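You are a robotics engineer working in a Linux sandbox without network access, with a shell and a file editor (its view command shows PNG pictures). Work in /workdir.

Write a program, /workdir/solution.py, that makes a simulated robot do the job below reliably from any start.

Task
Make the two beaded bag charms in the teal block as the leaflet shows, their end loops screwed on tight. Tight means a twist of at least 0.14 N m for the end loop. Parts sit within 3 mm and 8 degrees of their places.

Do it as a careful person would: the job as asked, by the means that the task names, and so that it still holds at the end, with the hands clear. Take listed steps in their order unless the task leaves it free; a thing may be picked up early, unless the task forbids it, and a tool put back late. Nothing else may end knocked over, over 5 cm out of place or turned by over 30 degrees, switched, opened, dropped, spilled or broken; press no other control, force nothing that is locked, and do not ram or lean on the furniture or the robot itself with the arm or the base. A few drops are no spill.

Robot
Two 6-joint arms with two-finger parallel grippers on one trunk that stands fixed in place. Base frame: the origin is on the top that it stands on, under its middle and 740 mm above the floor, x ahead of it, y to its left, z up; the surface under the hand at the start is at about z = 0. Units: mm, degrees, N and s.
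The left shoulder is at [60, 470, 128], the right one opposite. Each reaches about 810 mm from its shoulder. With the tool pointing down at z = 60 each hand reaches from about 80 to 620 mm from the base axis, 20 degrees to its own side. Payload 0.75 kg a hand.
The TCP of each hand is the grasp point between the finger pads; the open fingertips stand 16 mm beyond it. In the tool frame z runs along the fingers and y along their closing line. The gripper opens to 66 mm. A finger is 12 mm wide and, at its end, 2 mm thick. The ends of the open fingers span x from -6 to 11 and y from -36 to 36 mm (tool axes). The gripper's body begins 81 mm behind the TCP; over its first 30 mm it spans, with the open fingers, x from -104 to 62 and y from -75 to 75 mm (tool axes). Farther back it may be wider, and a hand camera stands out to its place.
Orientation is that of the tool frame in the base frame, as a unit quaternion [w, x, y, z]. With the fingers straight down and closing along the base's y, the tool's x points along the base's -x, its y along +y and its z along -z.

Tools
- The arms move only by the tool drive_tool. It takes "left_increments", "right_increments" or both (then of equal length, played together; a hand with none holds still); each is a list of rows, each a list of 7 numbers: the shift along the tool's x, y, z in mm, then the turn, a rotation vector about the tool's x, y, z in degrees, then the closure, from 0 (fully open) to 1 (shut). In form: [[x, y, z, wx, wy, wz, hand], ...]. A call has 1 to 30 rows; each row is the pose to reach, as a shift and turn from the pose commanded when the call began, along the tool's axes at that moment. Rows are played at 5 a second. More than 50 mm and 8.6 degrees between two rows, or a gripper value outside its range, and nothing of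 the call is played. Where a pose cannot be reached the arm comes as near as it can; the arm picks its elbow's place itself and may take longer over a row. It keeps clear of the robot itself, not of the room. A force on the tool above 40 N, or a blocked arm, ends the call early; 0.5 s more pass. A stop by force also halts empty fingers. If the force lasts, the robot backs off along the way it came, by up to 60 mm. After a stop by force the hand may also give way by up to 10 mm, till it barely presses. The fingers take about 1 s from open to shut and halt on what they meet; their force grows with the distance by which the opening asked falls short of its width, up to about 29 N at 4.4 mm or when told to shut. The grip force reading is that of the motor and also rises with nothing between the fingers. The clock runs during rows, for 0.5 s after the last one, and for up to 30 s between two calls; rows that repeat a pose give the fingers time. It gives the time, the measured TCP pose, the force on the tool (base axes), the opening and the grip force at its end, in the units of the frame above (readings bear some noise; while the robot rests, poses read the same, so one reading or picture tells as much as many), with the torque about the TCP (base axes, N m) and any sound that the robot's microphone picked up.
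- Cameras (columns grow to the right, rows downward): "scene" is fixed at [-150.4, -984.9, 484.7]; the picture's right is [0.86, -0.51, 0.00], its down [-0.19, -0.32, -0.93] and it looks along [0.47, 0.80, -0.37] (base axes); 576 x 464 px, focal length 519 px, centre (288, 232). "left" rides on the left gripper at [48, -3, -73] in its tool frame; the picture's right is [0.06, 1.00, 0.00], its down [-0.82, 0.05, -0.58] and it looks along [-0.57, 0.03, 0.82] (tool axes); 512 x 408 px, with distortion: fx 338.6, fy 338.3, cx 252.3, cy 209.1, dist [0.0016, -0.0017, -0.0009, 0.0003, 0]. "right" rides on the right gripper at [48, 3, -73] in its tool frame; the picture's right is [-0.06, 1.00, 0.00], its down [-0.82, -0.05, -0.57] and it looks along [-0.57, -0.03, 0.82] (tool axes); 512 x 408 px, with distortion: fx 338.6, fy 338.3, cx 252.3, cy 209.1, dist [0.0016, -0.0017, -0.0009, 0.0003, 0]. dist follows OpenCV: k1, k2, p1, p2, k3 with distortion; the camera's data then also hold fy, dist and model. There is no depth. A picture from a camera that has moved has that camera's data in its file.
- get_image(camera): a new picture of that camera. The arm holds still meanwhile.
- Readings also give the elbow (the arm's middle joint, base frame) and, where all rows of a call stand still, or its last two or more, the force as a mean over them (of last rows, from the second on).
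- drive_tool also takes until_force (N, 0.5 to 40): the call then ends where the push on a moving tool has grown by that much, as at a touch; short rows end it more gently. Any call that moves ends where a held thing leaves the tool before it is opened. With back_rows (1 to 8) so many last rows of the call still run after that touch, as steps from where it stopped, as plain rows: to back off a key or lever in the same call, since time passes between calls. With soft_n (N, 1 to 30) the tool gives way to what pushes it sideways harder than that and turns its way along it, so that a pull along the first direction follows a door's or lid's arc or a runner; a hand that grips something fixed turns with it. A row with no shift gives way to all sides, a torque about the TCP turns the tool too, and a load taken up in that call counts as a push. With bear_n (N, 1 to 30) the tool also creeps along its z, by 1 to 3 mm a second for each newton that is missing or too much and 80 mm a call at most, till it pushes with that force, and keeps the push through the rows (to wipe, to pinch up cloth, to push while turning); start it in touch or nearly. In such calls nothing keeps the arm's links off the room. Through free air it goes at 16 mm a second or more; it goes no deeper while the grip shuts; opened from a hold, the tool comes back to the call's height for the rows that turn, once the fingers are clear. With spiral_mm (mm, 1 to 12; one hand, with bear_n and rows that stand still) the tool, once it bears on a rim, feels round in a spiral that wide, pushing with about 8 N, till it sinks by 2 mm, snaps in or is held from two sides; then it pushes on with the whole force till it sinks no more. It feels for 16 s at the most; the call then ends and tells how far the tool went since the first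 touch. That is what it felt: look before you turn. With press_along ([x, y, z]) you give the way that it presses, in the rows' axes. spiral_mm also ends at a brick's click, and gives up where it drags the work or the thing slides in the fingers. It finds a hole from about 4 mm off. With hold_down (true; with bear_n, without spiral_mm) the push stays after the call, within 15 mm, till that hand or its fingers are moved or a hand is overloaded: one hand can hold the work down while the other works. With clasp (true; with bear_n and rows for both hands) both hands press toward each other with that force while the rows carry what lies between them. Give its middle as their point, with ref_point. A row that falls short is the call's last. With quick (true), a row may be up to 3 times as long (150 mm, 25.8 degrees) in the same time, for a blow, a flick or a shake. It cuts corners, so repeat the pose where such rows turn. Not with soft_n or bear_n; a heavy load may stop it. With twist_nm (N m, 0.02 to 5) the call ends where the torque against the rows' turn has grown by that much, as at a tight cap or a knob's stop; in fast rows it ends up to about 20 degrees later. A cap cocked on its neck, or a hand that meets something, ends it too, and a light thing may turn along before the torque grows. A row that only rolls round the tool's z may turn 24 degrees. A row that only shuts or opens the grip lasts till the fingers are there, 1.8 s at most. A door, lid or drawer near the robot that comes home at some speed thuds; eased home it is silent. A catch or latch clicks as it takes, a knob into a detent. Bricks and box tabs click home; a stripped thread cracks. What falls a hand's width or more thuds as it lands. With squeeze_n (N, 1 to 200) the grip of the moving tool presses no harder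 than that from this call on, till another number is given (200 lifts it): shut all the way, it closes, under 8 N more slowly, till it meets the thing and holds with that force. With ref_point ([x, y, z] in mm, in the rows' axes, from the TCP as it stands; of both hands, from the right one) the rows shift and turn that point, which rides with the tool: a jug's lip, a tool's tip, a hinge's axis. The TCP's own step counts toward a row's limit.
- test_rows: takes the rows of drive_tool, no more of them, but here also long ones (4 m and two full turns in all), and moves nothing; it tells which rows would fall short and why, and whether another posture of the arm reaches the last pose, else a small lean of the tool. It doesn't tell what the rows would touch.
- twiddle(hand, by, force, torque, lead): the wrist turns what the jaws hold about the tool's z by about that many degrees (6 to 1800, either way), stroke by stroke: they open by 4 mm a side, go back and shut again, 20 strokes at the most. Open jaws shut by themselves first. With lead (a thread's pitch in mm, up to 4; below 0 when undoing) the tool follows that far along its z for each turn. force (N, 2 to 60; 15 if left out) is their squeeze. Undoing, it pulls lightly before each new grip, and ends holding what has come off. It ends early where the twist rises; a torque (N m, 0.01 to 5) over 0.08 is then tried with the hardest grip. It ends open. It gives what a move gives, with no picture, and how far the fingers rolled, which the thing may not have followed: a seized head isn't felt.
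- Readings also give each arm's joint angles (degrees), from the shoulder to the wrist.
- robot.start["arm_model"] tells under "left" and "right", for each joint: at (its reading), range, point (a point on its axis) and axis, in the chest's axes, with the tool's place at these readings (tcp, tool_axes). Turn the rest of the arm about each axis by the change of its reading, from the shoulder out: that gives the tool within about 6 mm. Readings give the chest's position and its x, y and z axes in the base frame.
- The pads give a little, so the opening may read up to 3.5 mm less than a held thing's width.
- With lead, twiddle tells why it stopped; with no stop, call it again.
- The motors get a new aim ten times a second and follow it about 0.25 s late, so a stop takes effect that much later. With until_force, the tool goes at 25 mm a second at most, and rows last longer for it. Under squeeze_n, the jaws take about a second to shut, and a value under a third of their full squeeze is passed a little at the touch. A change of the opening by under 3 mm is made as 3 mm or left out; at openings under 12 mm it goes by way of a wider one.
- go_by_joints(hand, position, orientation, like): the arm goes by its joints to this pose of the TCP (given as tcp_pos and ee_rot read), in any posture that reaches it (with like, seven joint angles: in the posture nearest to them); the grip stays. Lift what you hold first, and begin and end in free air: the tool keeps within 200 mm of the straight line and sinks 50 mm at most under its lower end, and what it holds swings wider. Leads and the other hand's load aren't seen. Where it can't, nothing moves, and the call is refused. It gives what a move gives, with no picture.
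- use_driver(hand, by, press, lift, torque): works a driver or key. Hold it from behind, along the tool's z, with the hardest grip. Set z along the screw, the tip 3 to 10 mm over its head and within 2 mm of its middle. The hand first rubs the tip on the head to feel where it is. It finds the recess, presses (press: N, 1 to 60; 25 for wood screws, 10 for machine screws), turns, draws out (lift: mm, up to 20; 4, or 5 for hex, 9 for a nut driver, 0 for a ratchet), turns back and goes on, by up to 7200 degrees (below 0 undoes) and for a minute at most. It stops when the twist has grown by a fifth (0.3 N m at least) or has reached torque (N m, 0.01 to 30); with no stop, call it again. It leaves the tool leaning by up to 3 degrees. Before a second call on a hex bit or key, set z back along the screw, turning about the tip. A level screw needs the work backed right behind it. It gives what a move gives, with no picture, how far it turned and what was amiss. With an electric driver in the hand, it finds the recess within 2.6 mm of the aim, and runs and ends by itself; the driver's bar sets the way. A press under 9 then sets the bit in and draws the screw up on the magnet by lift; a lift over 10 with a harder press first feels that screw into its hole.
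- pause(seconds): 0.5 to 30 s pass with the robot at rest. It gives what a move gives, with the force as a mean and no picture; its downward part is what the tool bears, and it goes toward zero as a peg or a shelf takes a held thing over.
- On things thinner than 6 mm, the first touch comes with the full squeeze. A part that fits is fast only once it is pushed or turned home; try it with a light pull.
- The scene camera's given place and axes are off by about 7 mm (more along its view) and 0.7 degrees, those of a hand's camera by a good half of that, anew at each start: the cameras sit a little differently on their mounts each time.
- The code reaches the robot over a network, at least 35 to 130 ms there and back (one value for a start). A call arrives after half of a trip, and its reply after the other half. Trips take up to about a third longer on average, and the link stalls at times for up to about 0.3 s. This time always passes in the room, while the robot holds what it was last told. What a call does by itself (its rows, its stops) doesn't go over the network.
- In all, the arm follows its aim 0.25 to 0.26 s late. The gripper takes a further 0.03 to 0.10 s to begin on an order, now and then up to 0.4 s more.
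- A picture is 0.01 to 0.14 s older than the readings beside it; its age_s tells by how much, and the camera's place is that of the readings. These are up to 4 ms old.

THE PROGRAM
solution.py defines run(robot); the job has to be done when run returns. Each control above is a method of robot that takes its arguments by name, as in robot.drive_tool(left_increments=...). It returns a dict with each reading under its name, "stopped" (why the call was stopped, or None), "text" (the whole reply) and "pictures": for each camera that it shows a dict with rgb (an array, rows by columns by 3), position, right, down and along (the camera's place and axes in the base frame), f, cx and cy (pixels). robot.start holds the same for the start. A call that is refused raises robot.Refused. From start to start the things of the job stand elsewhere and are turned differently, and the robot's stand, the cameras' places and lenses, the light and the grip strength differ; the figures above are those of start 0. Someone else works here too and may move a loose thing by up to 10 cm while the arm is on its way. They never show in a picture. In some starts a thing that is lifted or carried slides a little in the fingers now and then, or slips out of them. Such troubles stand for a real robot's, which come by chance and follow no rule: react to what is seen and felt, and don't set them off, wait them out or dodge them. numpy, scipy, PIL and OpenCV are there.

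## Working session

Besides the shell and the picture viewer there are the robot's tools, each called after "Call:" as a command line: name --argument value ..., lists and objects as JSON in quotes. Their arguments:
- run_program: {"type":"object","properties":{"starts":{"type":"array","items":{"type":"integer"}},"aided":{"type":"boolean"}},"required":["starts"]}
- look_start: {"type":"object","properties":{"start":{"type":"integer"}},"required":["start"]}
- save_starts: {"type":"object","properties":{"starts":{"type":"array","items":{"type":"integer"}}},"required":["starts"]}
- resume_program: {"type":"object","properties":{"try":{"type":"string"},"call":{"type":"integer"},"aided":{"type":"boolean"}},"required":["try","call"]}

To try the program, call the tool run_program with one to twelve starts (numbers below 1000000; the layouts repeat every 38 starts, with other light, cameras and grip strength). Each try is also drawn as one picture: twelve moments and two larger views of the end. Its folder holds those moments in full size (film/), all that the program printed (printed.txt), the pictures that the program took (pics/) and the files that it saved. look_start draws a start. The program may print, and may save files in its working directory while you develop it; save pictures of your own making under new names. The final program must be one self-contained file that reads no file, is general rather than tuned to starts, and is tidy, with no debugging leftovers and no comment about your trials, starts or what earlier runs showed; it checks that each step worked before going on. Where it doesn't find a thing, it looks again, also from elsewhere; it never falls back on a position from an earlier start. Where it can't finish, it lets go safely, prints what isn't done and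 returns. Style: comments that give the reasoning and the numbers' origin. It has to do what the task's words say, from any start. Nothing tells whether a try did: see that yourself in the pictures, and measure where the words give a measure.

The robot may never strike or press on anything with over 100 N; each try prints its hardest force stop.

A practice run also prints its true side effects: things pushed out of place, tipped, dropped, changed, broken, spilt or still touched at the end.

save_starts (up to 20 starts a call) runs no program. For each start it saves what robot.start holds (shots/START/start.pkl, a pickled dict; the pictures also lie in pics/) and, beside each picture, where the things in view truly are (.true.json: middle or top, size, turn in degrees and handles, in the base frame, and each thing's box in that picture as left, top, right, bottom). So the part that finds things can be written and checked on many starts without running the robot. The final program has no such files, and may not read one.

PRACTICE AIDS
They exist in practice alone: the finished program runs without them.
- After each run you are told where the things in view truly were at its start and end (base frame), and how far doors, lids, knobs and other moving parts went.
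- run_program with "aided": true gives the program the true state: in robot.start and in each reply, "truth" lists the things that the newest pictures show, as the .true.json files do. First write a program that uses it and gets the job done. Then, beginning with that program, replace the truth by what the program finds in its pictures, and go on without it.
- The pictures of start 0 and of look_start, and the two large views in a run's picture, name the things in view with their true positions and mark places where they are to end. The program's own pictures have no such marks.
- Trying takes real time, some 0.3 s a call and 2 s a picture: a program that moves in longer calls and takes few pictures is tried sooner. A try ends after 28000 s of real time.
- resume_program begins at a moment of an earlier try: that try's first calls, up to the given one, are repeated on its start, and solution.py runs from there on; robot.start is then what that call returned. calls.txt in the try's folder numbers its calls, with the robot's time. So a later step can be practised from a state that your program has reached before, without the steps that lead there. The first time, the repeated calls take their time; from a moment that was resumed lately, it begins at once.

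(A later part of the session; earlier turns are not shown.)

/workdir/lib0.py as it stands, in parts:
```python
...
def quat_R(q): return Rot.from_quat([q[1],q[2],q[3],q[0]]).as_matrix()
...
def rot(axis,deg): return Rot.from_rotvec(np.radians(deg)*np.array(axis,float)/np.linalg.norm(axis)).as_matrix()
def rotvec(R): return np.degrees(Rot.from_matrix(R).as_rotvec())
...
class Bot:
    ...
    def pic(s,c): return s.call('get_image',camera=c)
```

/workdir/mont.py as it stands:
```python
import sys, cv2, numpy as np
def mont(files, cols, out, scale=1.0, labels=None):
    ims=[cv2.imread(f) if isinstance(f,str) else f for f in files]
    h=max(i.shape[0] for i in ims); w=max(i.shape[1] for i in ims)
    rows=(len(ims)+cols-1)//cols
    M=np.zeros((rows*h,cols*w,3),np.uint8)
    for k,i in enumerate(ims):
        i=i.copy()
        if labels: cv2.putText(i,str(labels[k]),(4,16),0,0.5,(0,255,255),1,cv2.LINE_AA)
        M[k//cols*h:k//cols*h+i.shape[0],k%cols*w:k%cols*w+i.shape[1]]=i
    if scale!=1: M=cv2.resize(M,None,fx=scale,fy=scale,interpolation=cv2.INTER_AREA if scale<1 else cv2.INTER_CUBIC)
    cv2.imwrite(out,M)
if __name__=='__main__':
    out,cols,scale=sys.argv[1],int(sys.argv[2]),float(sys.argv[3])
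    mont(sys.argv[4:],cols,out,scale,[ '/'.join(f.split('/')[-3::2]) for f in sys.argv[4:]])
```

```bash
cd /workdir; python3 - <<'E'
import pickle,numpy as np
try:
    import matplotlib; print('mpl')
except Exception as e: print(e)
L=pickle.load(open('runs/005_start0/log.pkl','rb'))
P=np.array([l[2]['right_tcp_pos'] for l in L[1:107]]); Q=np.array([l[2]['right_joint angles'] for l in L[1:107]]);F=np.array([l[2]['right_contact_force'] for l in L[1:107]])
np.set_printoptions(precision=1,suppress=True,linewidth=200)
for a in range(3):
    print('axis',a)
    for j in range(3): print(' p',(P[a*34:a*34+35,j]-P[a*34,j]))
    print(' F',F[a*34:a*34+35,a])
    for j in (0,1,3,5): print(' q',j,(Q[a*34:a*34+35,j]-Q[a*34,j]))
print(P[-5:])
E
pip list 2>/dev/null | head -30
```

```text
No module named 'matplotlib'
axis 0
 p [ 0.   0.1  0.1  0.6  1.4  2.1  2.8  3.7  4.8  5.2  6.7  7.   7.   6.4  5.6  5.6  4.6  3.6  3.   2.   0.3  0.  -1.4 -1.9 -3.4 -3.5 -3.5 -3.5 -3.  -1.9 -1.   0.   0.6  1.5  2.6]
 p [ 0.   0.5  0.5  0.3 -0.2 -0.4 -0.8 -1.1 -1.3 -1.3 -0.6 -0.6 -0.5 -0.1  0.1  0.1  0.2  0.8  1.   1.3  0.5  0.1  0.5  0.1  0.1  0.   0.   0.  -0.2 -0.9 -1.  -0.6 -0.7 -0.5 -0.8]
 p [  0.   -1.1  -1.3  -2.1  -3.4  -3.8  -3.6  -4.9  -4.4  -4.8  -4.7  -4.5  -4.5  -4.5  -4.5  -4.6  -4.9  -5.1  -5.3  -5.6  -7.1  -8.5  -8.7  -9.3 -10.2 -10.3 -10.2 -10.1 -10.   -9.8  -9.7  -8.4  -8.
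  -7.4  -7.2]
 F [ 0.7  0.5  0.1 -1.3 -3.3 -1.9 -2.1 -3.  -4.  -4.  -3.5 -4.1 -1.9 -0.4  1.1  0.3  2.7  3.3  4.5  1.9  3.9  4.4  2.   3.5  5.1  3.3  2.5  0.7  1.2 -1.8 -1.9 -2.1 -1.7 -3.  -2.3]
 q 0 [ 0.   0.   0.  -0.1 -0.2 -0.3 -0.4 -0.5 -0.7 -0.7 -0.9 -0.9 -0.9 -0.8 -0.7 -0.7 -0.6 -0.4 -0.3 -0.1  0.   0.   0.2  0.2  0.4  0.4  0.4  0.4  0.4  0.2  0.1  0.  -0.1 -0.2 -0.4]
 q 1 [0.  0.2 0.2 0.3 0.5 0.5 0.5 0.7 0.8 0.8 1.1 1.1 1.1 1.1 1.1 1.1 1.1 1.1 1.1 1.1 1.1 1.  1.  1.  1.  1.  1.  0.9 0.9 0.9 0.9 0.9 0.9 0.9 0.9]
 q 3 [ 0.   0.   0.   0.   0.   0.   0.  -0.1 -0.2 -0.2 -0.5 -0.6 -0.6 -0.6 -0.6 -0.6 -0.5 -0.5 -0.5 -0.4 -0.1  0.2  0.3  0.5  0.6  0.7  0.7  0.7  0.7  0.7  0.6  0.4  0.3  0.2  0.1]
 q 5 [ 0.  -0.2 -0.2 -0.2 -0.2 -0.2 -0.1 -0.1  0.   0.   0.   0.   0.   0.   0.   0.   0.   0.   0.   0.  -0.1 -0.3 -0.3 -0.3 -0.4 -0.5 -0.5 -0.5 -0.5 -0.5 -0.4 -0.4 -0.3 -0.3 -0.3]
axis 1
 p [0.  0.6 0.8 1.4 2.1 2.1 1.5 2.2 2.2 2.4 2.3 2.4 2.4 2.4 2.  2.2 1.8 2.  1.8 1.8 1.7 2.2 2.2 2.2 2.4 2.5 2.5 2.5 2.6 2.6 2.6 2.7 2.1 2.1 1.5]
 p [ 0.   1.1  1.4  2.4  3.7  3.8  4.3  5.5  7.   7.4  9.1  9.1  9.2  9.1  8.6  7.6  6.9  5.6  5.   3.5  2.4  1.6  1.5  0.4 -0.5 -1.  -1.  -1.  -0.9 -0.7  0.5  2.1  2.8  4.   4.8]
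 p [ 0.   1.4  1.9  2.6  3.   2.7  2.8  3.1  2.7  3.2  3.2  3.3  3.3  3.2  2.5  1.7  1.  -1.3 -2.  -3.  -2.8 -2.6 -2.6 -2.5 -2.6 -3.1 -3.  -2.9 -2.7 -2.5 -0.9  0.7  1.   2.3  2.9]
 F [-4.2 -5.7 -6.9 -6.6 -7.  -6.6 -7.6 -6.8 -6.4 -6.7 -7.5 -3.4 -0.5  2.7  4.   5.1  6.8  7.3  9.1  7.6  8.   8.5  7.5  8.8  8.1  5.   3.4  1.  -2.4 -2.5 -4.5 -5.2 -5.7 -7.  -6.7]
 q 0 [ 0.   0.   0.   0.   0.   0.   0.1  0.1  0.2  0.2  0.3  0.3  0.3  0.3  0.3  0.3  0.3  0.2  0.2  0.1  0.  -0.1 -0.1 -0.2 -0.3 -0.3 -0.3 -0.3 -0.3 -0.3 -0.2 -0.1  0.   0.1  0.2]
 q 1 [0.  0.  0.  0.2 0.4 0.5 0.5 0.7 1.  1.  1.3 1.3 1.3 1.3 1.3 1.3 1.3 1.3 1.2 1.1 1.  0.8 0.8 0.7 0.5 0.5 0.5 0.5 0.4 0.4 0.4 0.4 0.4 0.5 0.5]
 q 3 [ 0.  -0.2 -0.3 -0.7 -1.1 -1.1 -1.2 -1.6 -1.9 -2.  -2.4 -2.5 -2.5 -2.4 -2.3 -2.1 -2.  -1.5 -1.3 -1.  -0.8 -0.6 -0.6 -0.4 -0.1  0.   0.   0.   0.   0.  -0.4 -0.7 -0.8 -1.1 -1.2]
 q 5 [0.  0.  0.  0.1 0.3 0.3 0.3 0.5 0.5 0.6 0.8 0.8 0.8 0.8 0.8 0.7 0.7 0.4 0.4 0.3 0.3 0.2 0.2 0.2 0.1 0.  0.  0.  0.  0.  0.1 0.1 0.1 0.2 0.3]
axis 2
 p [ 0.   0.   0.1  0.3  0.5  0.5  0.3  0.3  0.6  0.4  0.3  0.2  0.2  0.2  0.9  1.2  1.3  1.3  1.5  1.6  1.8  1.6  1.4  1.6  1.7  1.7  1.7  1.6  1.1  0.9  0.6  0.3  0.   0.1 -0.1]
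 p [0.  0.1 0.2 0.5 0.7 0.9 0.5 0.9 1.1 0.7 0.5 0.7 0.8 0.8 1.8 2.3 2.9 2.8 3.2 3.4 3.6 3.3 3.3 3.6 3.2 3.3 3.2 3.2 2.5 2.1 1.5 1.1 0.5 0.8 0.4]
 p [ 0.   1.1  1.2  2.3  3.5  3.6  3.7  4.8  6.2  6.3  6.5  7.4  7.4  7.4  7.3  7.2  7.   6.9  6.3  5.4  4.7  3.5  2.9  1.9  0.3  0.2  0.  -0.1  0.1  0.1  0.   0.1  0.   1.4  1.6]
 F [-2.6 -1.7 -1.3 -2.1 -2.9 -2.5 -2.5 -2.4 -2.4 -3.2 -3.1 -1.3  0.4  0.7  1.9  1.4  3.   2.6  2.5  3.1  3.2  3.   2.9  3.2  3.1  1.8  0.5  1.6 -0.7 -0.7 -2.2 -2.7 -2.8 -2.8 -3.2]
 q 0 [0. 0. 0. 0. 0. 0. 0. 0. 0. 0. 0. 0. 0. 0. 0. 0. 0. 0. 0. 0. 0. 0. 0. 0. 0. 0. 0. 0. 0. 0. 0. 0. 0. 0. 0.]
 q 1 [0.  0.1 0.1 0.1 0.1 0.1 0.1 0.1 0.1 0.1 0.1 0.1 0.1 0.1 0.1 0.1 0.2 0.2 0.2 0.2 0.2 0.3 0.3 0.4 0.4 0.4 0.4 0.4 0.4 0.4 0.4 0.4 0.4 0.4 0.4]
 q 3 [ 0.  -0.3 -0.3 -0.6 -0.8 -0.9 -0.9 -1.1 -1.4 -1.4 -1.5 -1.6 -1.7 -1.7 -1.7 -1.6 -1.6 -1.6 -1.5 -1.3 -1.3 -1.  -1.  -0.9 -0.6 -0.6 -0.6 -0.6 -0.6 -0.6 -0.6 -0.6 -0.7 -0.9 -0.9]
 q 5 [ 0.   0.3  0.3  0.6  0.8  0.8  1.   1.2  1.5  1.6  1.8  1.9  1.8  1.8  1.5  1.4  1.2  1.2  0.9  0.7  0.5  0.4  0.1  0.  -0.2 -0.2 -0.2 -0.2  0.   0.1  0.3  0.5  0.7  1.   1.1]
[[255.4 -95.4 141.9]
 [255.2 -95.8 142.1]
 [255.4 -95.5 142.6]
 [255.5 -95.2 143.1]
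 [255.4 -94.9 143.6]]
```

```bash
cd /workdir; python3 - <<'E'
import cv2,glob
from mont import mont
f=sorted(glob.glob('runs/005_start0/pics/*.png'))[3:]
mont([cv2.imread(x) for x in f],7,'tmp/m.png',0.55,[x.split('/')[-1] for x in f])
E
pip list 2>/dev/null | head -30; which gcc g++ cc
```

```text
which: no gcc in (/usr/local/sbin:/usr/local/bin:/usr/sbin:/usr/bin:/sbin:/bin)
which: no g++ in (/usr/local/sbin:/usr/local/bin:/usr/sbin:/usr/bin:/sbin:/bin)
which: no cc in (/usr/local/sbin:/usr/local/bin:/usr/sbin:/usr/bin:/sbin:/bin)
```

View /workdir/tmp/m.png

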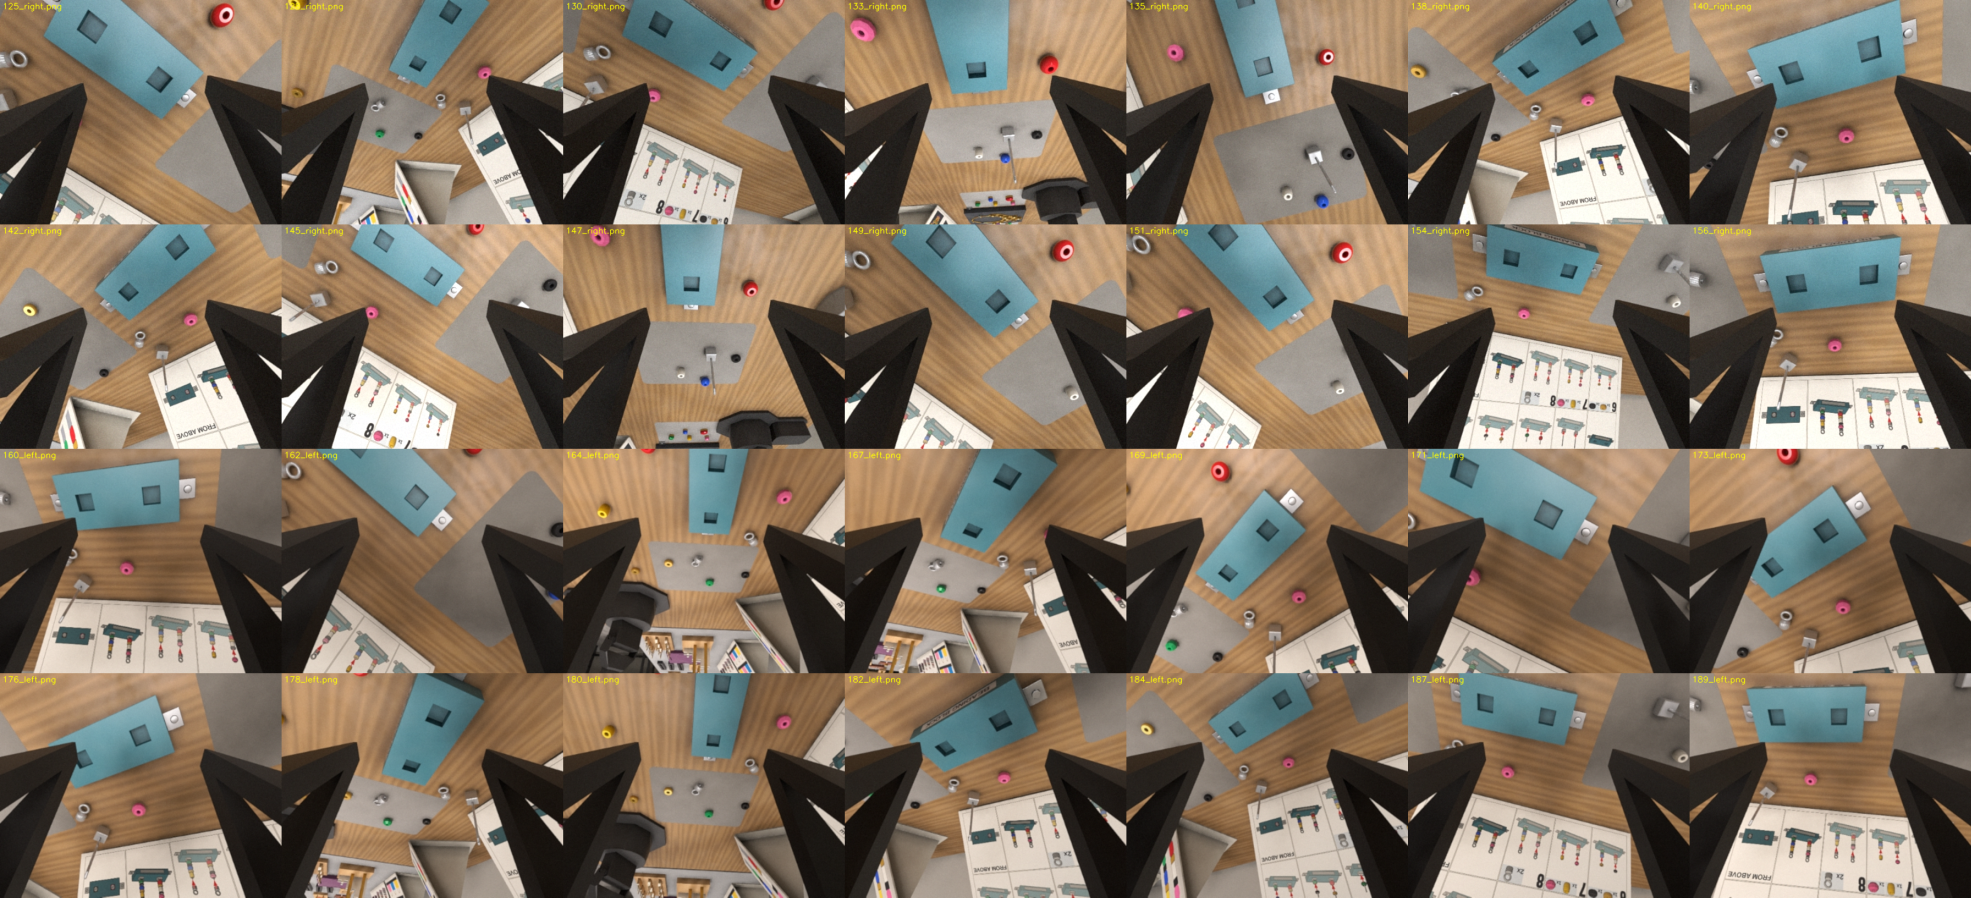

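```bash
cd /workdir; python3 - <<'E'
import pickle,numpy as np,cv2
from mont import mont
L=pickle.load(open('runs/005_start0/log.pkl','rb'))
I=[l for l in L if l[0]=='get_image']
print(I[0][2]['text'], I[0][2]['truth'][:2] if isinstance(I[0][2]['truth'],list) else I[0][2]['truth'])
ims=[]
for l in (I[1],I[16]):
    p=list(l[2]['pictures'].values())[0]; im=cv2.resize(p['rgb'][...,::-1],None,fx=2,fy=2,interpolation=cv2.INTER_CUBIC)
    for t in l[2]['truth']:
        if 'box' in t:
            b=np.array(t['box'])*2; cv2.rectangle(im,tuple(map(int,b[:2])),tuple(map(int,b[2:])),(255,0,255),1)
        c=np.array(t['centre'])-p['position']; u=p['cx']+p['f']*c@p['right']/(c@p['along']);v=p['cy']+p['f']*c@p['down']/(c@p['along'])
        if c@p['along']>0: cv2.circle(im,(int(2*u),int(2*v)),3,(0,255,0),-1)
    ims.append(im)
mont(ims,2,'tmp/m.png')
E
```

```text
taken [{'name': 'charm bar', 'centre': [219.0, 107.0, 49.0], 'size': [20.0, 20.0, 99.0], 'yaw': -88.0, 'tilt': 0, 'foot_top_z': [0.0, 99.0]}, {'name': 'round bead', 'centre': [173.0, -36.0, 9.0], 'size': [22.0, 22.0, 18.0], 'yaw': -100.0, 'tilt': 0, 'foot_top_z': [0.0, 18.0]}]
```

View /workdir/tmp/m.png

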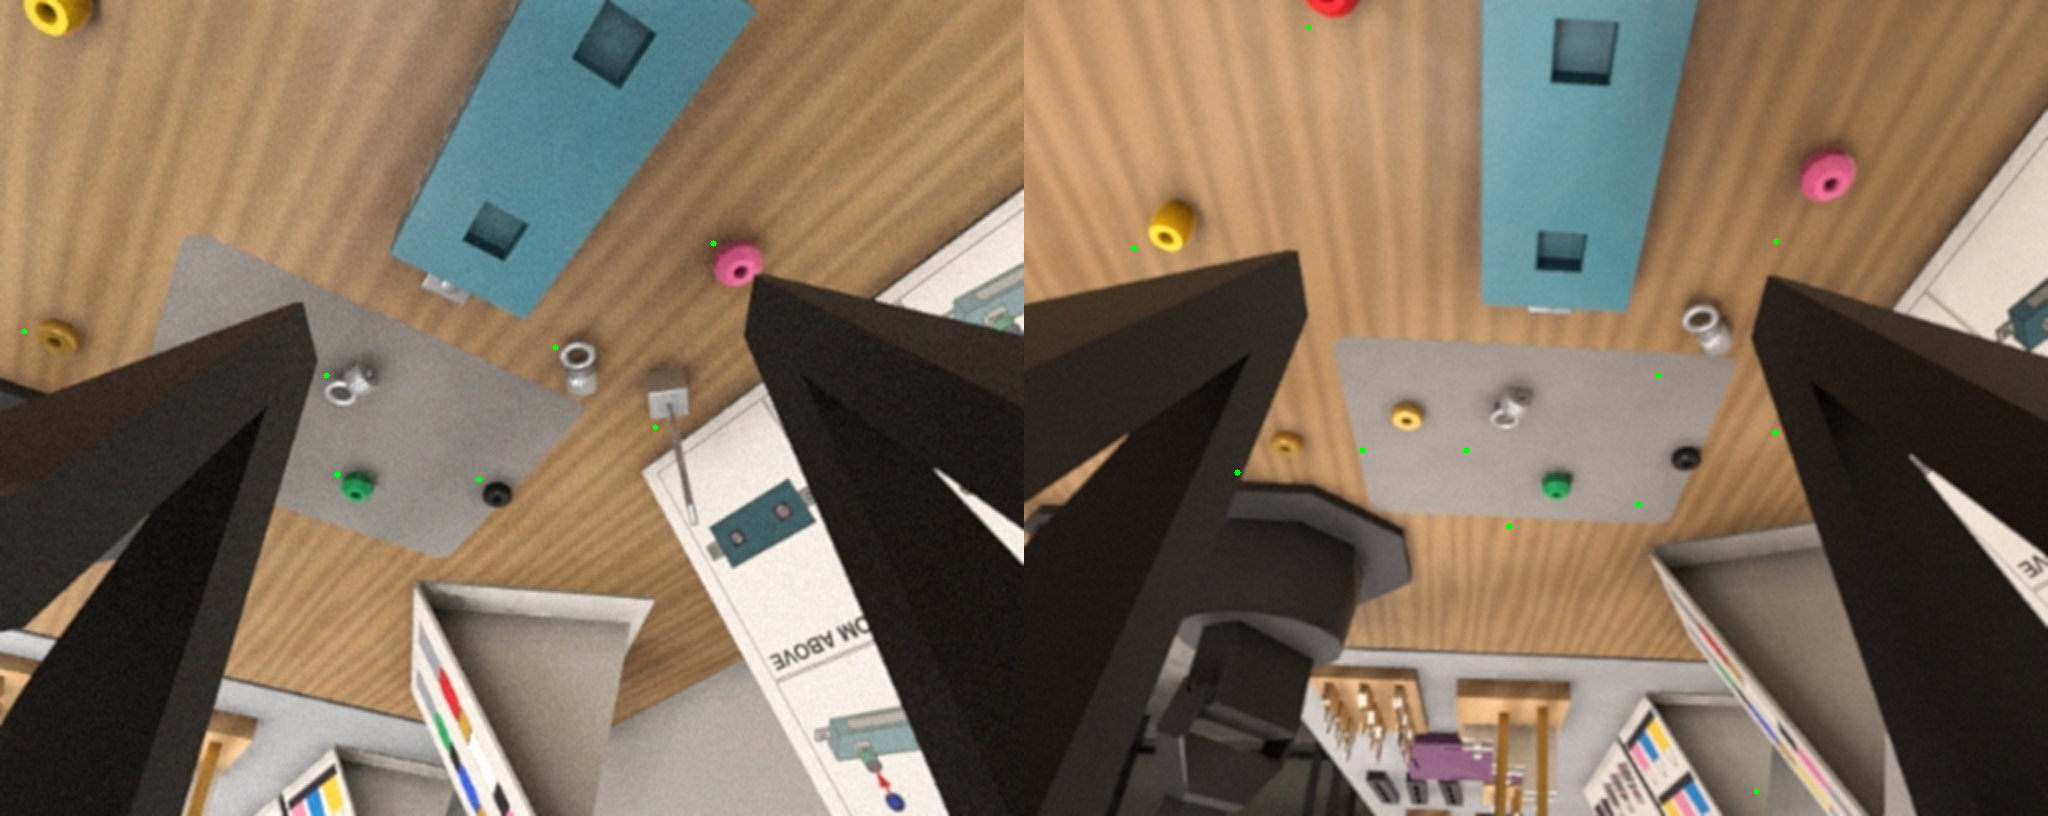

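```bash
cd /workdir; python3 - <<'E'
import pickle,numpy as np
from lib0 import *
np.set_printoptions(precision=4)
for s in (0,1,2,3,7,38):
    d=pickle.load(open(f'shots/{s}/start.pkl','rb'))
    for h in ('left','right'):
        p=d['pictures'][h]; R=quat_R(d[h+'_ee_rot']); P=np.array(d[h+'_tcp_pos'])
        print(s,h,p['f'],p['fy'],p['cx'],p['cy'],p['dist'],R.T@(p['position']-P),R.T@p['right'],R.T@p['along'])
    print({k:v for k,v in d['pictures']['scene'].items() if k not in('rgb','position','right','down','along')}, d['pictures']['scene']['rgb'].shape)
for s in (0,7,15):
    d=pickle.load(open(f'shots/{s}/start.pkl','rb'))
    for h in ('left','right'):
        m=d['arm_model'][h]; pts=np.array(m['point']);ax=np.array(m['axis']);q=np.array(m['at'])
        T=np.array(m['tcp']);A=np.array(m['tool_axes']).T
        # undo to zero
        for j in range(6,-1,-1):
            if j==2: continue
            R=rot(ax[j],-q[j])
            T=R@(T-pts[j])+pts[j];A=R@A
            for k in range(j+1,7): pts[k]=R@(pts[k]-pts[j])+pts[j]; ax[k]=R@ax[k]
        print(s,h,np.round(pts,1).tolist(),np.round(ax,3).tolist(),T,np.round(A,3).tolist())
E
```

```text
0 left 338.6 338.3 252.3 209.1 [ 0.0016 -0.0017 -0.0009  0.0003  0.    ] [ 47.9179  -3.4481 -73.8779] [ 0.0606  0.9982 -0.0003] [-0.5748  0.0351  0.8174]
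0 right 338.6 338.3 252.3 209.1 [ 0.0016 -0.0017 -0.0009  0.0003  0.    ] [ 47.6183   3.8198 -72.3655] [-0.0598  0.9983  0.0009] [-0.5736 -0.0351  0.8184]
{'f': 519.2, 'cx': 288.0, 'cy': 232.0, 'age_s': 0.105} (464, 576, 3)
1 left 338.6 338.3 252.3 209.1 [ 0.0016 -0.0017 -0.0009  0.0003  0.    ] [ 46.7801  -3.0951 -74.0695] [ 0.0608  0.9981 -0.0002] [-0.5716  0.035   0.8198]
1 right 338.6 338.3 252.3 209.1 [ 0.0016 -0.0017 -0.0009  0.0003  0.    ] [ 48.5469   3.2208 -72.0646] [-0.0606  0.9981  0.0004] [-0.5721 -0.0351  0.8195]
{'f': 539.8, 'cx': 288.0, 'cy': 232.0, 'age_s': 0.122} (464, 576, 3)
2 left 338.6 338.3 252.3 209.1 [ 0.0016 -0.0017 -0.0009  0.0003  0.    ] [ 46.4846  -2.6395 -74.3597] [ 0.061   0.9981 -0.0017] [-0.5725  0.0365  0.819 ]
2 right 338.6 338.3 252.3 209.1 [ 0.0016 -0.0017 -0.0009  0.0003  0.    ] [ 48.7163   2.7848 -72.0618] [-0.0599  0.9982 -0.0012] [-0.5738 -0.0334  0.8183]
{'f': 637.4, 'cx': 288.0, 'cy': 232.0, 'age_s': 0.056} (464, 576, 3)
3 left 338.6 338.3 252.3 209.1 [ 0.0016 -0.0017 -0.0009  0.0003  0.    ] [ 47.3225  -3.8349 -74.4711] [ 0.0606  0.9981 -0.0001] [-0.5721  0.035   0.8194]
3 right 338.6 338.3 252.3 209.1 [ 0.0016 -0.0017 -0.0009  0.0003  0.    ] [ 47.7536   3.9616 -72.162 ] [-0.0607  0.9981  0.0013] [-0.5719 -0.0358  0.8194]
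{'f': 298.3, 'cx': 288.0, 'cy': 232.0, 'age_s': 0.038} (464, 576, 3)
7 left 338.6 338.3 252.3 209.1 [ 0.0016 -0.0017 -0.0009  0.0003  0.    ] [ 47.9425  -3.9489 -74.1284] [ 0.0604  0.9982 -0.0014] [-0.5738  0.0357  0.8183]
7 right 338.6 338.3 252.3 209.1 [ 0.0016 -0.0017 -0.0009  0.0003  0.    ] [ 47.5118   3.8    -71.9419] [-0.0591  0.9982 -0.0001] [-0.5741 -0.0339  0.8181]
{'f': 217.0, 'cx': 288.0, 'cy': 232.0, 'age_s': 0.026} (464, 576, 3)
38 left 338.6 338.3 252.3 209.1 [ 0.0016 -0.0017 -0.0009  0.0003  0.    ] [ 48.1775  -2.3481 -74.055 ] [0.0619 0.998  0.    ] [-0.572   0.0354  0.8195]
38 right 338.6 338.3 252.3 209.1 [ 0.0016 -0.0017 -0.0009  0.0003  0.    ] [ 46.7145   2.5596 -72.3647] [-0.0598  0.9982  0.0011] [-0.5735 -0.0353  0.8185]
{'f': 292.2, 'cx': 288.0, 'cy': 232.0, 'age_s': 0.036} (464, 576, 3)
0 left [[60.0, 470.0, -48.0], [60.0, 470.0, 0.0], [60.0, 470.0, 0.0], [119.6, 470.0, 300.0], [119.6, 470.0, 500.0], [119.7, 470.0, 600.0], [119.6, 470.0, 704.7]] [[0.0, 0.0, -1.0], [0.0, 1.0, 0.0], [0.0, 0.0, 0.0], [0.0, 1.0, -0.0], [-0.0, -0.0, -1.0], [0.0, 1.0, -0.0], [-0.0, -0.0, -1.0]] [119.5525 470.0225 799.7155] [[1.0, 0.001, -0.001], [-0.001, 1.0, 0.0], [0.001, -0.0, 1.0]]
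0 right [[60.0, -470.0, -48.0], [60.0, -470.0, 0.0], [60.0, -470.0, 0.0], [119.5, -470.0, 300.0], [119.5, -470.0, 500.1], [119.6, -470.0, 600.0], [119.5, -470.1, 704.7]] [[0.0, 0.0, 1.0], [-0.0, 1.0, 0.0], [0.0, 0.0, 0.0], [-0.0, 1.0, -0.0], [0.0, -0.0, 1.0], [-0.0, 1.0, 0.0], [0.0, -0.0, 1.0]] [ 119.5531 -470.0598  799.7294] [[1.0, -0.001, -0.001], [0.001, 1.0, -0.0], [0.001, 0.0, 1.0]]
7 left [[60.0, 470.0, -48.0], [60.0, 470.0, -0.0], [60.0, 470.0, -0.0], [119.6, 470.0, 300.0], [119.6, 470.0, 500.0], [119.6, 470.0, 600.0], [119.7, 470.0, 704.7]] [[0.0, 0.0, -1.0], [0.0, 1.0, 0.0], [0.0, 0.0, 0.0], [0.0, 1.0, -0.0], [-0.0, -0.0, -1.0], [0.0, 1.0, -0.0], [-0.0, -0.0, -1.0]] [119.6424 470.004  799.743 ] [[1.0, 0.001, -0.001], [-0.001, 1.0, 0.0], [0.001, -0.0, 1.0]]
7 right [[60.0, -470.0, -48.0], [60.0, -470.0, -0.0], [60.0, -470.0, -0.0], [119.6, -470.0, 300.0], [119.6, -470.0, 500.0], [119.5, -470.0, 600.0], [119.6, -470.0, 704.8]] [[0.0, 0.0, 1.0], [-0.0, 1.0, 0.0], [0.0, 0.0, 0.0], [-0.0, 1.0, 0.0], [0.0, 0.0, 1.0], [-0.0, 1.0, 0.0], [0.0, 0.0, 1.0]] [ 119.452  -469.9665  799.843 ] [[1.0, -0.001, -0.001], [0.001, 1.0, 0.0], [0.001, -0.0, 1.0]]
15 left [[60.0, 470.0, -48.0], [60.0, 470.0, 0.0], [60.0, 470.0, 0.0], [119.5, 469.9, 300.0], [119.6, 470.0, 500.0], [119.6, 470.0, 600.1], [119.6, 470.0, 704.8]] [[0.0, 0.0, -1.0], [0.0, 1.0, 0.0], [0.0, 0.0, 0.0], [0.0, 1.0, -0.0], [-0.0, 0.0, -1.0], [0.0, 1.0, -0.0], [-0.0, -0.0, -1.0]] [119.5429 469.9838 799.7876] [[1.0, 0.001, -0.001], [-0.001, 1.0, 0.0], [0.001, -0.0, 1.0]]
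15 right [[60.0, -470.0, -48.0], [60.0, -470.0, -0.0], [60.0, -470.0, -0.0], [119.5, -470.0, 300.1], [119.5, -470.0, 500.1], [119.6, -470.0, 600.1], [119.6, -470.0, 704.8]] [[0.0, 0.0, 1.0], [-0.0, 1.0, 0.0], [0.0, 0.0, 0.0], [-0.0, 1.0, 0.0], [0.0, 0.0, 1.0], [-0.0, 1.0, 0.0], [0.0, -0.0, 1.0]] [ 119.4972 -470.0311  799.8151] [[1.0, -0.001, -0.001], [0.001, 1.0, -0.0], [0.001, 0.0, 1.0]]
```

```bash
cd /workdir; cat > ana.py <<'E'
import pickle,numpy as np,cv2
from lib0 import *
from scipy.optimize import least_squares
from scipy import ndimage as ndi
AX=np.array([[0,0,1],[0,1,0],[0,1,0],[0,0,1],[0,1,0],[0,0,1]],float)
OFF=np.array([[0,0,0],[0,0,0],[59.55,0,300],[0,0,0],[0,0,300],[0,0,0]],float)
def rv(v): return cv2.Rodrigues(np.radians(np.asarray(v,float)))[0]
def qof(r,h):
    q=np.array(r[h+'_joint angles'])[[0,1,3,4,5,6]]
    return q*np.array([-1,1,1,-1,1,-1]) if h=='left' else q
def fk(h,q,full=False):
    p=np.array([60,470 if h=='left' else -470,128.]);R=np.eye(3);ps=[];ax=[]
    for j in range(6):
        p=p+R@OFF[j]; ps.append(p); ax.append(R@AX[j]); R=R@rv(AX[j]*q[j])
    p=p+R[:,2]*199.8
    return (p,R,np.array(ps),np.array(ax)) if full else (p,R)
def proj(X,c,R,pic):
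    x=(np.atleast_2d(X)-c)@R; a=x[:,0]/x[:,2]; b=x[:,1]/x[:,2]
    k1,k2,p1,p2,k3=pic.get('dist',np.zeros(5)); r2=np.minimum(a*a+b*b,2); s=1+k1*r2+k2*r2*r2
    return np.c_[pic['cx']+pic['f']*(a*s+2*p1*a*b+p2*(r2+2*a*a)),pic['cy']+pic.get('fy',pic['f'])*(b*s+p1*(r2+2*b*b)+2*p2*a*b)]
def camR(p):
    R=np.c_[p['right'],p['down'],p['along']]; u,s,vt=np.linalg.svd(R); return u@vt
def views(path):
    L=pickle.load(open(path,'rb')); out=[]; last=None
    for n,k,r in L:
        if 'left_tcp_pos' in r: last=r
        if n=='get_image':
            h=k['camera']; out.append(dict(h=h,pic=r['pictures'][h],r=last,truth=r.get('truth')))
    return out
E
python3 - <<'E'
from ana import *
V=views('runs/005_start0/log.pkl')
for v in V[::2]:
    h=v['h'];p,R=fk(h,qof(v['r'],h)); P=np.array(v['r'][h+'_tcp_pos']);Rr=quat_R(v['r'][h+'_ee_rot'])
    print(h,P-p,rotvec(R.T@Rr),'cam',Rr.T@(v['pic']['position']-P),rotvec(Rr.T@camR(v['pic'])), v['pic']['age_s'])
E
```

```text
right [ 0.57 -0.22 -0.36] [ 0.09 -0.06  0.09] cam [ 47.24   3.46 -72.56] [-26.89 -28.54  90.25] 0.024
right [-0.27  0.01 -0.49] [0.04 0.05 0.04] cam [ 47.37   3.36 -72.42] [-26.93 -28.56  90.15] 0.024
right [0.08 0.13 0.61] [-0.06 -0.1   0.07] cam [ 46.95   2.99 -72.83] [-26.79 -28.66  90.26] 0.051
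right [-0.31 -0.06 -0.1 ] [ 0.02  0.01 -0.1 ] cam [ 47.9    3.76 -72.28] [-26.9  -28.56  90.29] 0.021
right [ 0.29  0.   -0.07] [ 0.05 -0.07  0.05] cam [ 47.32   3.39 -72.46] [-26.89 -28.5   90.22] 0.036
right [-0.22  0.29 -0.01] [-0.06  0.01  0.07] cam [ 47.2    3.39 -72.34] [-26.84 -28.62  90.15] 0.042
right [-0.02 -0.   -0.31] [ 0.07 -0.03  0.02] cam [ 47.7    3.36 -72.35] [-26.97 -28.61  90.18] 0.043
left [ 0.12 -0.29 -0.13] [ 0.01 -0.01 -0.05] cam [ 47.82  -3.26 -73.78] [-28.11 -26.54  83.68] 0.016
left [-0.05  0.03  0.21] [-0.02  0.    0.01] cam [ 46.9   -2.83 -73.47] [-28.11 -26.44  83.63] 0.028
left [ 0.2   0.32 -0.25] [-0.01  0.06 -0.08] cam [ 47.02  -3.66 -73.27] [-28.06 -26.31  83.67] 0.046
left [ 0.11 -0.2   0.48] [ 0.08 -0.1  -0.06] cam [ 47.57  -3.36 -74.05] [-28.2  -26.46  83.69] 0.016
left [ 0.18 -0.1  -0.14] [ 0.03 -0.   -0.07] cam [ 47.13  -2.97 -73.53] [-28.13 -26.47  83.67] 0.023
left [0.06 0.03 0.04] [ 0.02  0.04 -0.08] cam [ 47.24  -3.62 -73.  ] [-28.28 -26.47  83.52] 0.017
left [ 0.33 -0.03  0.12] [-0.04 -0.01 -0.02] cam [ 48.    -3.53 -73.02] [-28.19 -26.45  83.61] 0.014
```

```bash
cd /workdir; cat >> ana.py <<'E'
def blobs(rgb):
    hsv=cv2.cvtColor(cv2.GaussianBlur(rgb,(0,0),0.7),cv2.COLOR_RGB2HSV_FULL).astype(float); H=hsv[...,0]*360/256;S=hsv[...,1]/255;V=hsv[...,2]/255
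    M={'red':((H>345)|(H<8))&(S>0.65)&(V>0.25),'pink':(H>320)&(H<350)&(S>0.35)&(S<0.8)&(V>0.3),'green':(H>110)&(H<165)&(S>0.5)&(V>0.15),'blue':(H>215)&(H<250)&(S>0.5)&(V>0.2),'yellow':(H>42)&(H<60)&(S>0.75)&(V>0.3)}
    out={}
    for k,m in M.items():
        m=ndi.binary_fill_holes(ndi.binary_closing(m,iterations=2)); n,lab,st,c=cv2.connectedComponentsWithStats(m.astype(np.uint8))
        out[k]=[(c[i],st[i]) for i in range(1,n) if st[i,4]>50 and st[i,0]>3 and st[i,1]>3 and st[i,0]+st[i,2]<508 and st[i,4]>0.68*st[i,2]*st[i,3]]
    return out
def rect_pts(cx,cy,a,b,n):
    P=[];N=[]
    for (nx,ny) in ((1,0),(-1,0),(0,1),(0,-1)):
        L=b if nx else a
        for t in np.linspace(-L+1.5,L-1.5,max(4,int(2*L/n))):
            P.append([cx+nx*a+(0 if nx else t),cy+ny*b+(t if nx else 0)]);N.append([nx,ny])
    return np.array(P),np.array(N,float)
def block_model(d,n=None):
    L,W,H,s,sp=d
    P0,N0=rect_pts(0,0,75,32,4); P0=P0*[L/150,W/64]
    P1,N1=rect_pts(0,0,11,11,2); P1=P1*s/22
    P=np.r_[P0,P1+[sp/2,0],P1-[sp/2,0]]; N=np.r_[N0,-N1,-N1]
    return np.c_[P,np.full(len(P),H)],np.c_[N,np.zeros(len(N))]
def edge_search(img,u,n,r):
    s=np.arange(-r-3,r+3.01,0.5); t=np.c_[-n[:,1],n[:,0]]
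    C=0
    for k in (-1.5,0,1.5):
        g=(u+k*t)[:,None]+s[None,:,None]*n[:,None]
        C=C+cv2.remap(img,g[...,0].astype(np.float32),g[...,1].astype(np.float32),cv2.INTER_LINEAR,borderMode=cv2.BORDER_REPLICATE)/3
    ins=C[:,1:-11]; a=C[:,4:-8]; b=C[:,8:-4]; s=s[6:-6]
    teal=np.clip(((ins[...,2]+ins[...,1])/2-ins[...,0])/(ins[...,1]+1)/0.15,0,1)
    w=np.array([-1.,1,1]); sc=((a-b)@np.array([-0.0,0.5,1.0]))*teal
    i=np.clip(sc.argmax(1),1,len(s)-2); k=np.arange(len(u)); y0,y1,y2=sc[k,i-1],sc[k,i],sc[k,i+1]
    off=s[i]+0.5*np.clip(0.5*(y0-y2)/np.minimum(y0-2*y1+y2,-1e-6),-1,1)
    out=C[k,np.minimum(i+14,C.shape[1]-1)]
    ok=(y1>8)&(u[:,0]>4)&(u[:,0]<507)&(u[:,1]>4)&(u[:,1]<403)&(np.abs(off)<r-0.4)
    return off,ok,y1
E
cat > a1.py <<'E'
from ana import *
V=views('runs/005_start0/log.pkl')
B={'red':[173,-36,9],'pink':[369,-97,7.5],'green':[277,-346,7.5],'blue':[223,203,9],'yellow':[85,-139,10]}
for v in V:
    bl=blobs(v['pic']['rgb']); v['obs']=[]; v['c0']=v['pic']['position']; v['R0']=camR(v['pic'])
    for k,X in B.items():
        u=proj(np.array(X,float),v['c0'],v['R0'],v['pic'])[0]
        c=[b[0] for b in bl[k] if np.linalg.norm(b[0]-u)<50 and b[1][4]>0.5*np.pi*(338*9/np.linalg.norm(X-v['c0']))**2]
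        if len(c)==1: v['obs'].append((np.array(X,float),c[0]))
for h in ('right','left'):
    W=[v for v in V if v['h']==h]
    def cam(v,x):
        q=qof(v['r'],h); p,R=fk(h,q); p2,R2=fk(h,q+x[:6]); D=R2@R.T
        return p2+D@(v['c0']-p)+R2@x[6:9], D@v['R0']@rv(x[9:12])
    def res(x):
        r=[x[:6]/3,x[6:9]/3,x[9:12]/0.4]
        for v in W:
            c,R=cam(v,x)
            for X,u in v['obs']: r.append((proj(X,c,R,v['pic'])[0]-u)/2)
        return np.concatenate(r)
    s=least_squares(res,np.zeros(12),loss='soft_l1'); print(h,s.x,np.std(s.fun[12:])*2,len(s.fun))
    for v in W: v['c'],v['R']=cam(v,s.x)
pickle.dump(V,open('tmp/V.pkl','wb'))
from mont import mont
ims=[]
for v in V[6::4]:
    # top view
    g=np.mgrid[0:400,0:600]; X=np.c_[250+(200-g[0].ravel())/3,-65+(300-g[1].ravel())/3,np.full(g[0].size,25)]
    u=proj(X,v['c'],v['R'],v['pic']).astype(np.float32).reshape(400,600,2)
    ims.append(cv2.remap(v['pic']['rgb'][...,::-1],u[...,0],u[...,1],cv2.INTER_LINEAR))
mont(ims,3,'tmp/m.png')
E
python3 a1.py
```

```text
right [-1.11 -0.67  0.45  2.51  0.06 -1.01  1.68 -2.28 -0.71  0.04 -0.14 -0.08] 0.5017155660597417 42
left [-0.24 -0.6   1.13 -1.99 -2.78  3.67 -2.02 -0.84 -0.65 -0.06 -0.05  0.04] 4.661716153866223 42
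```

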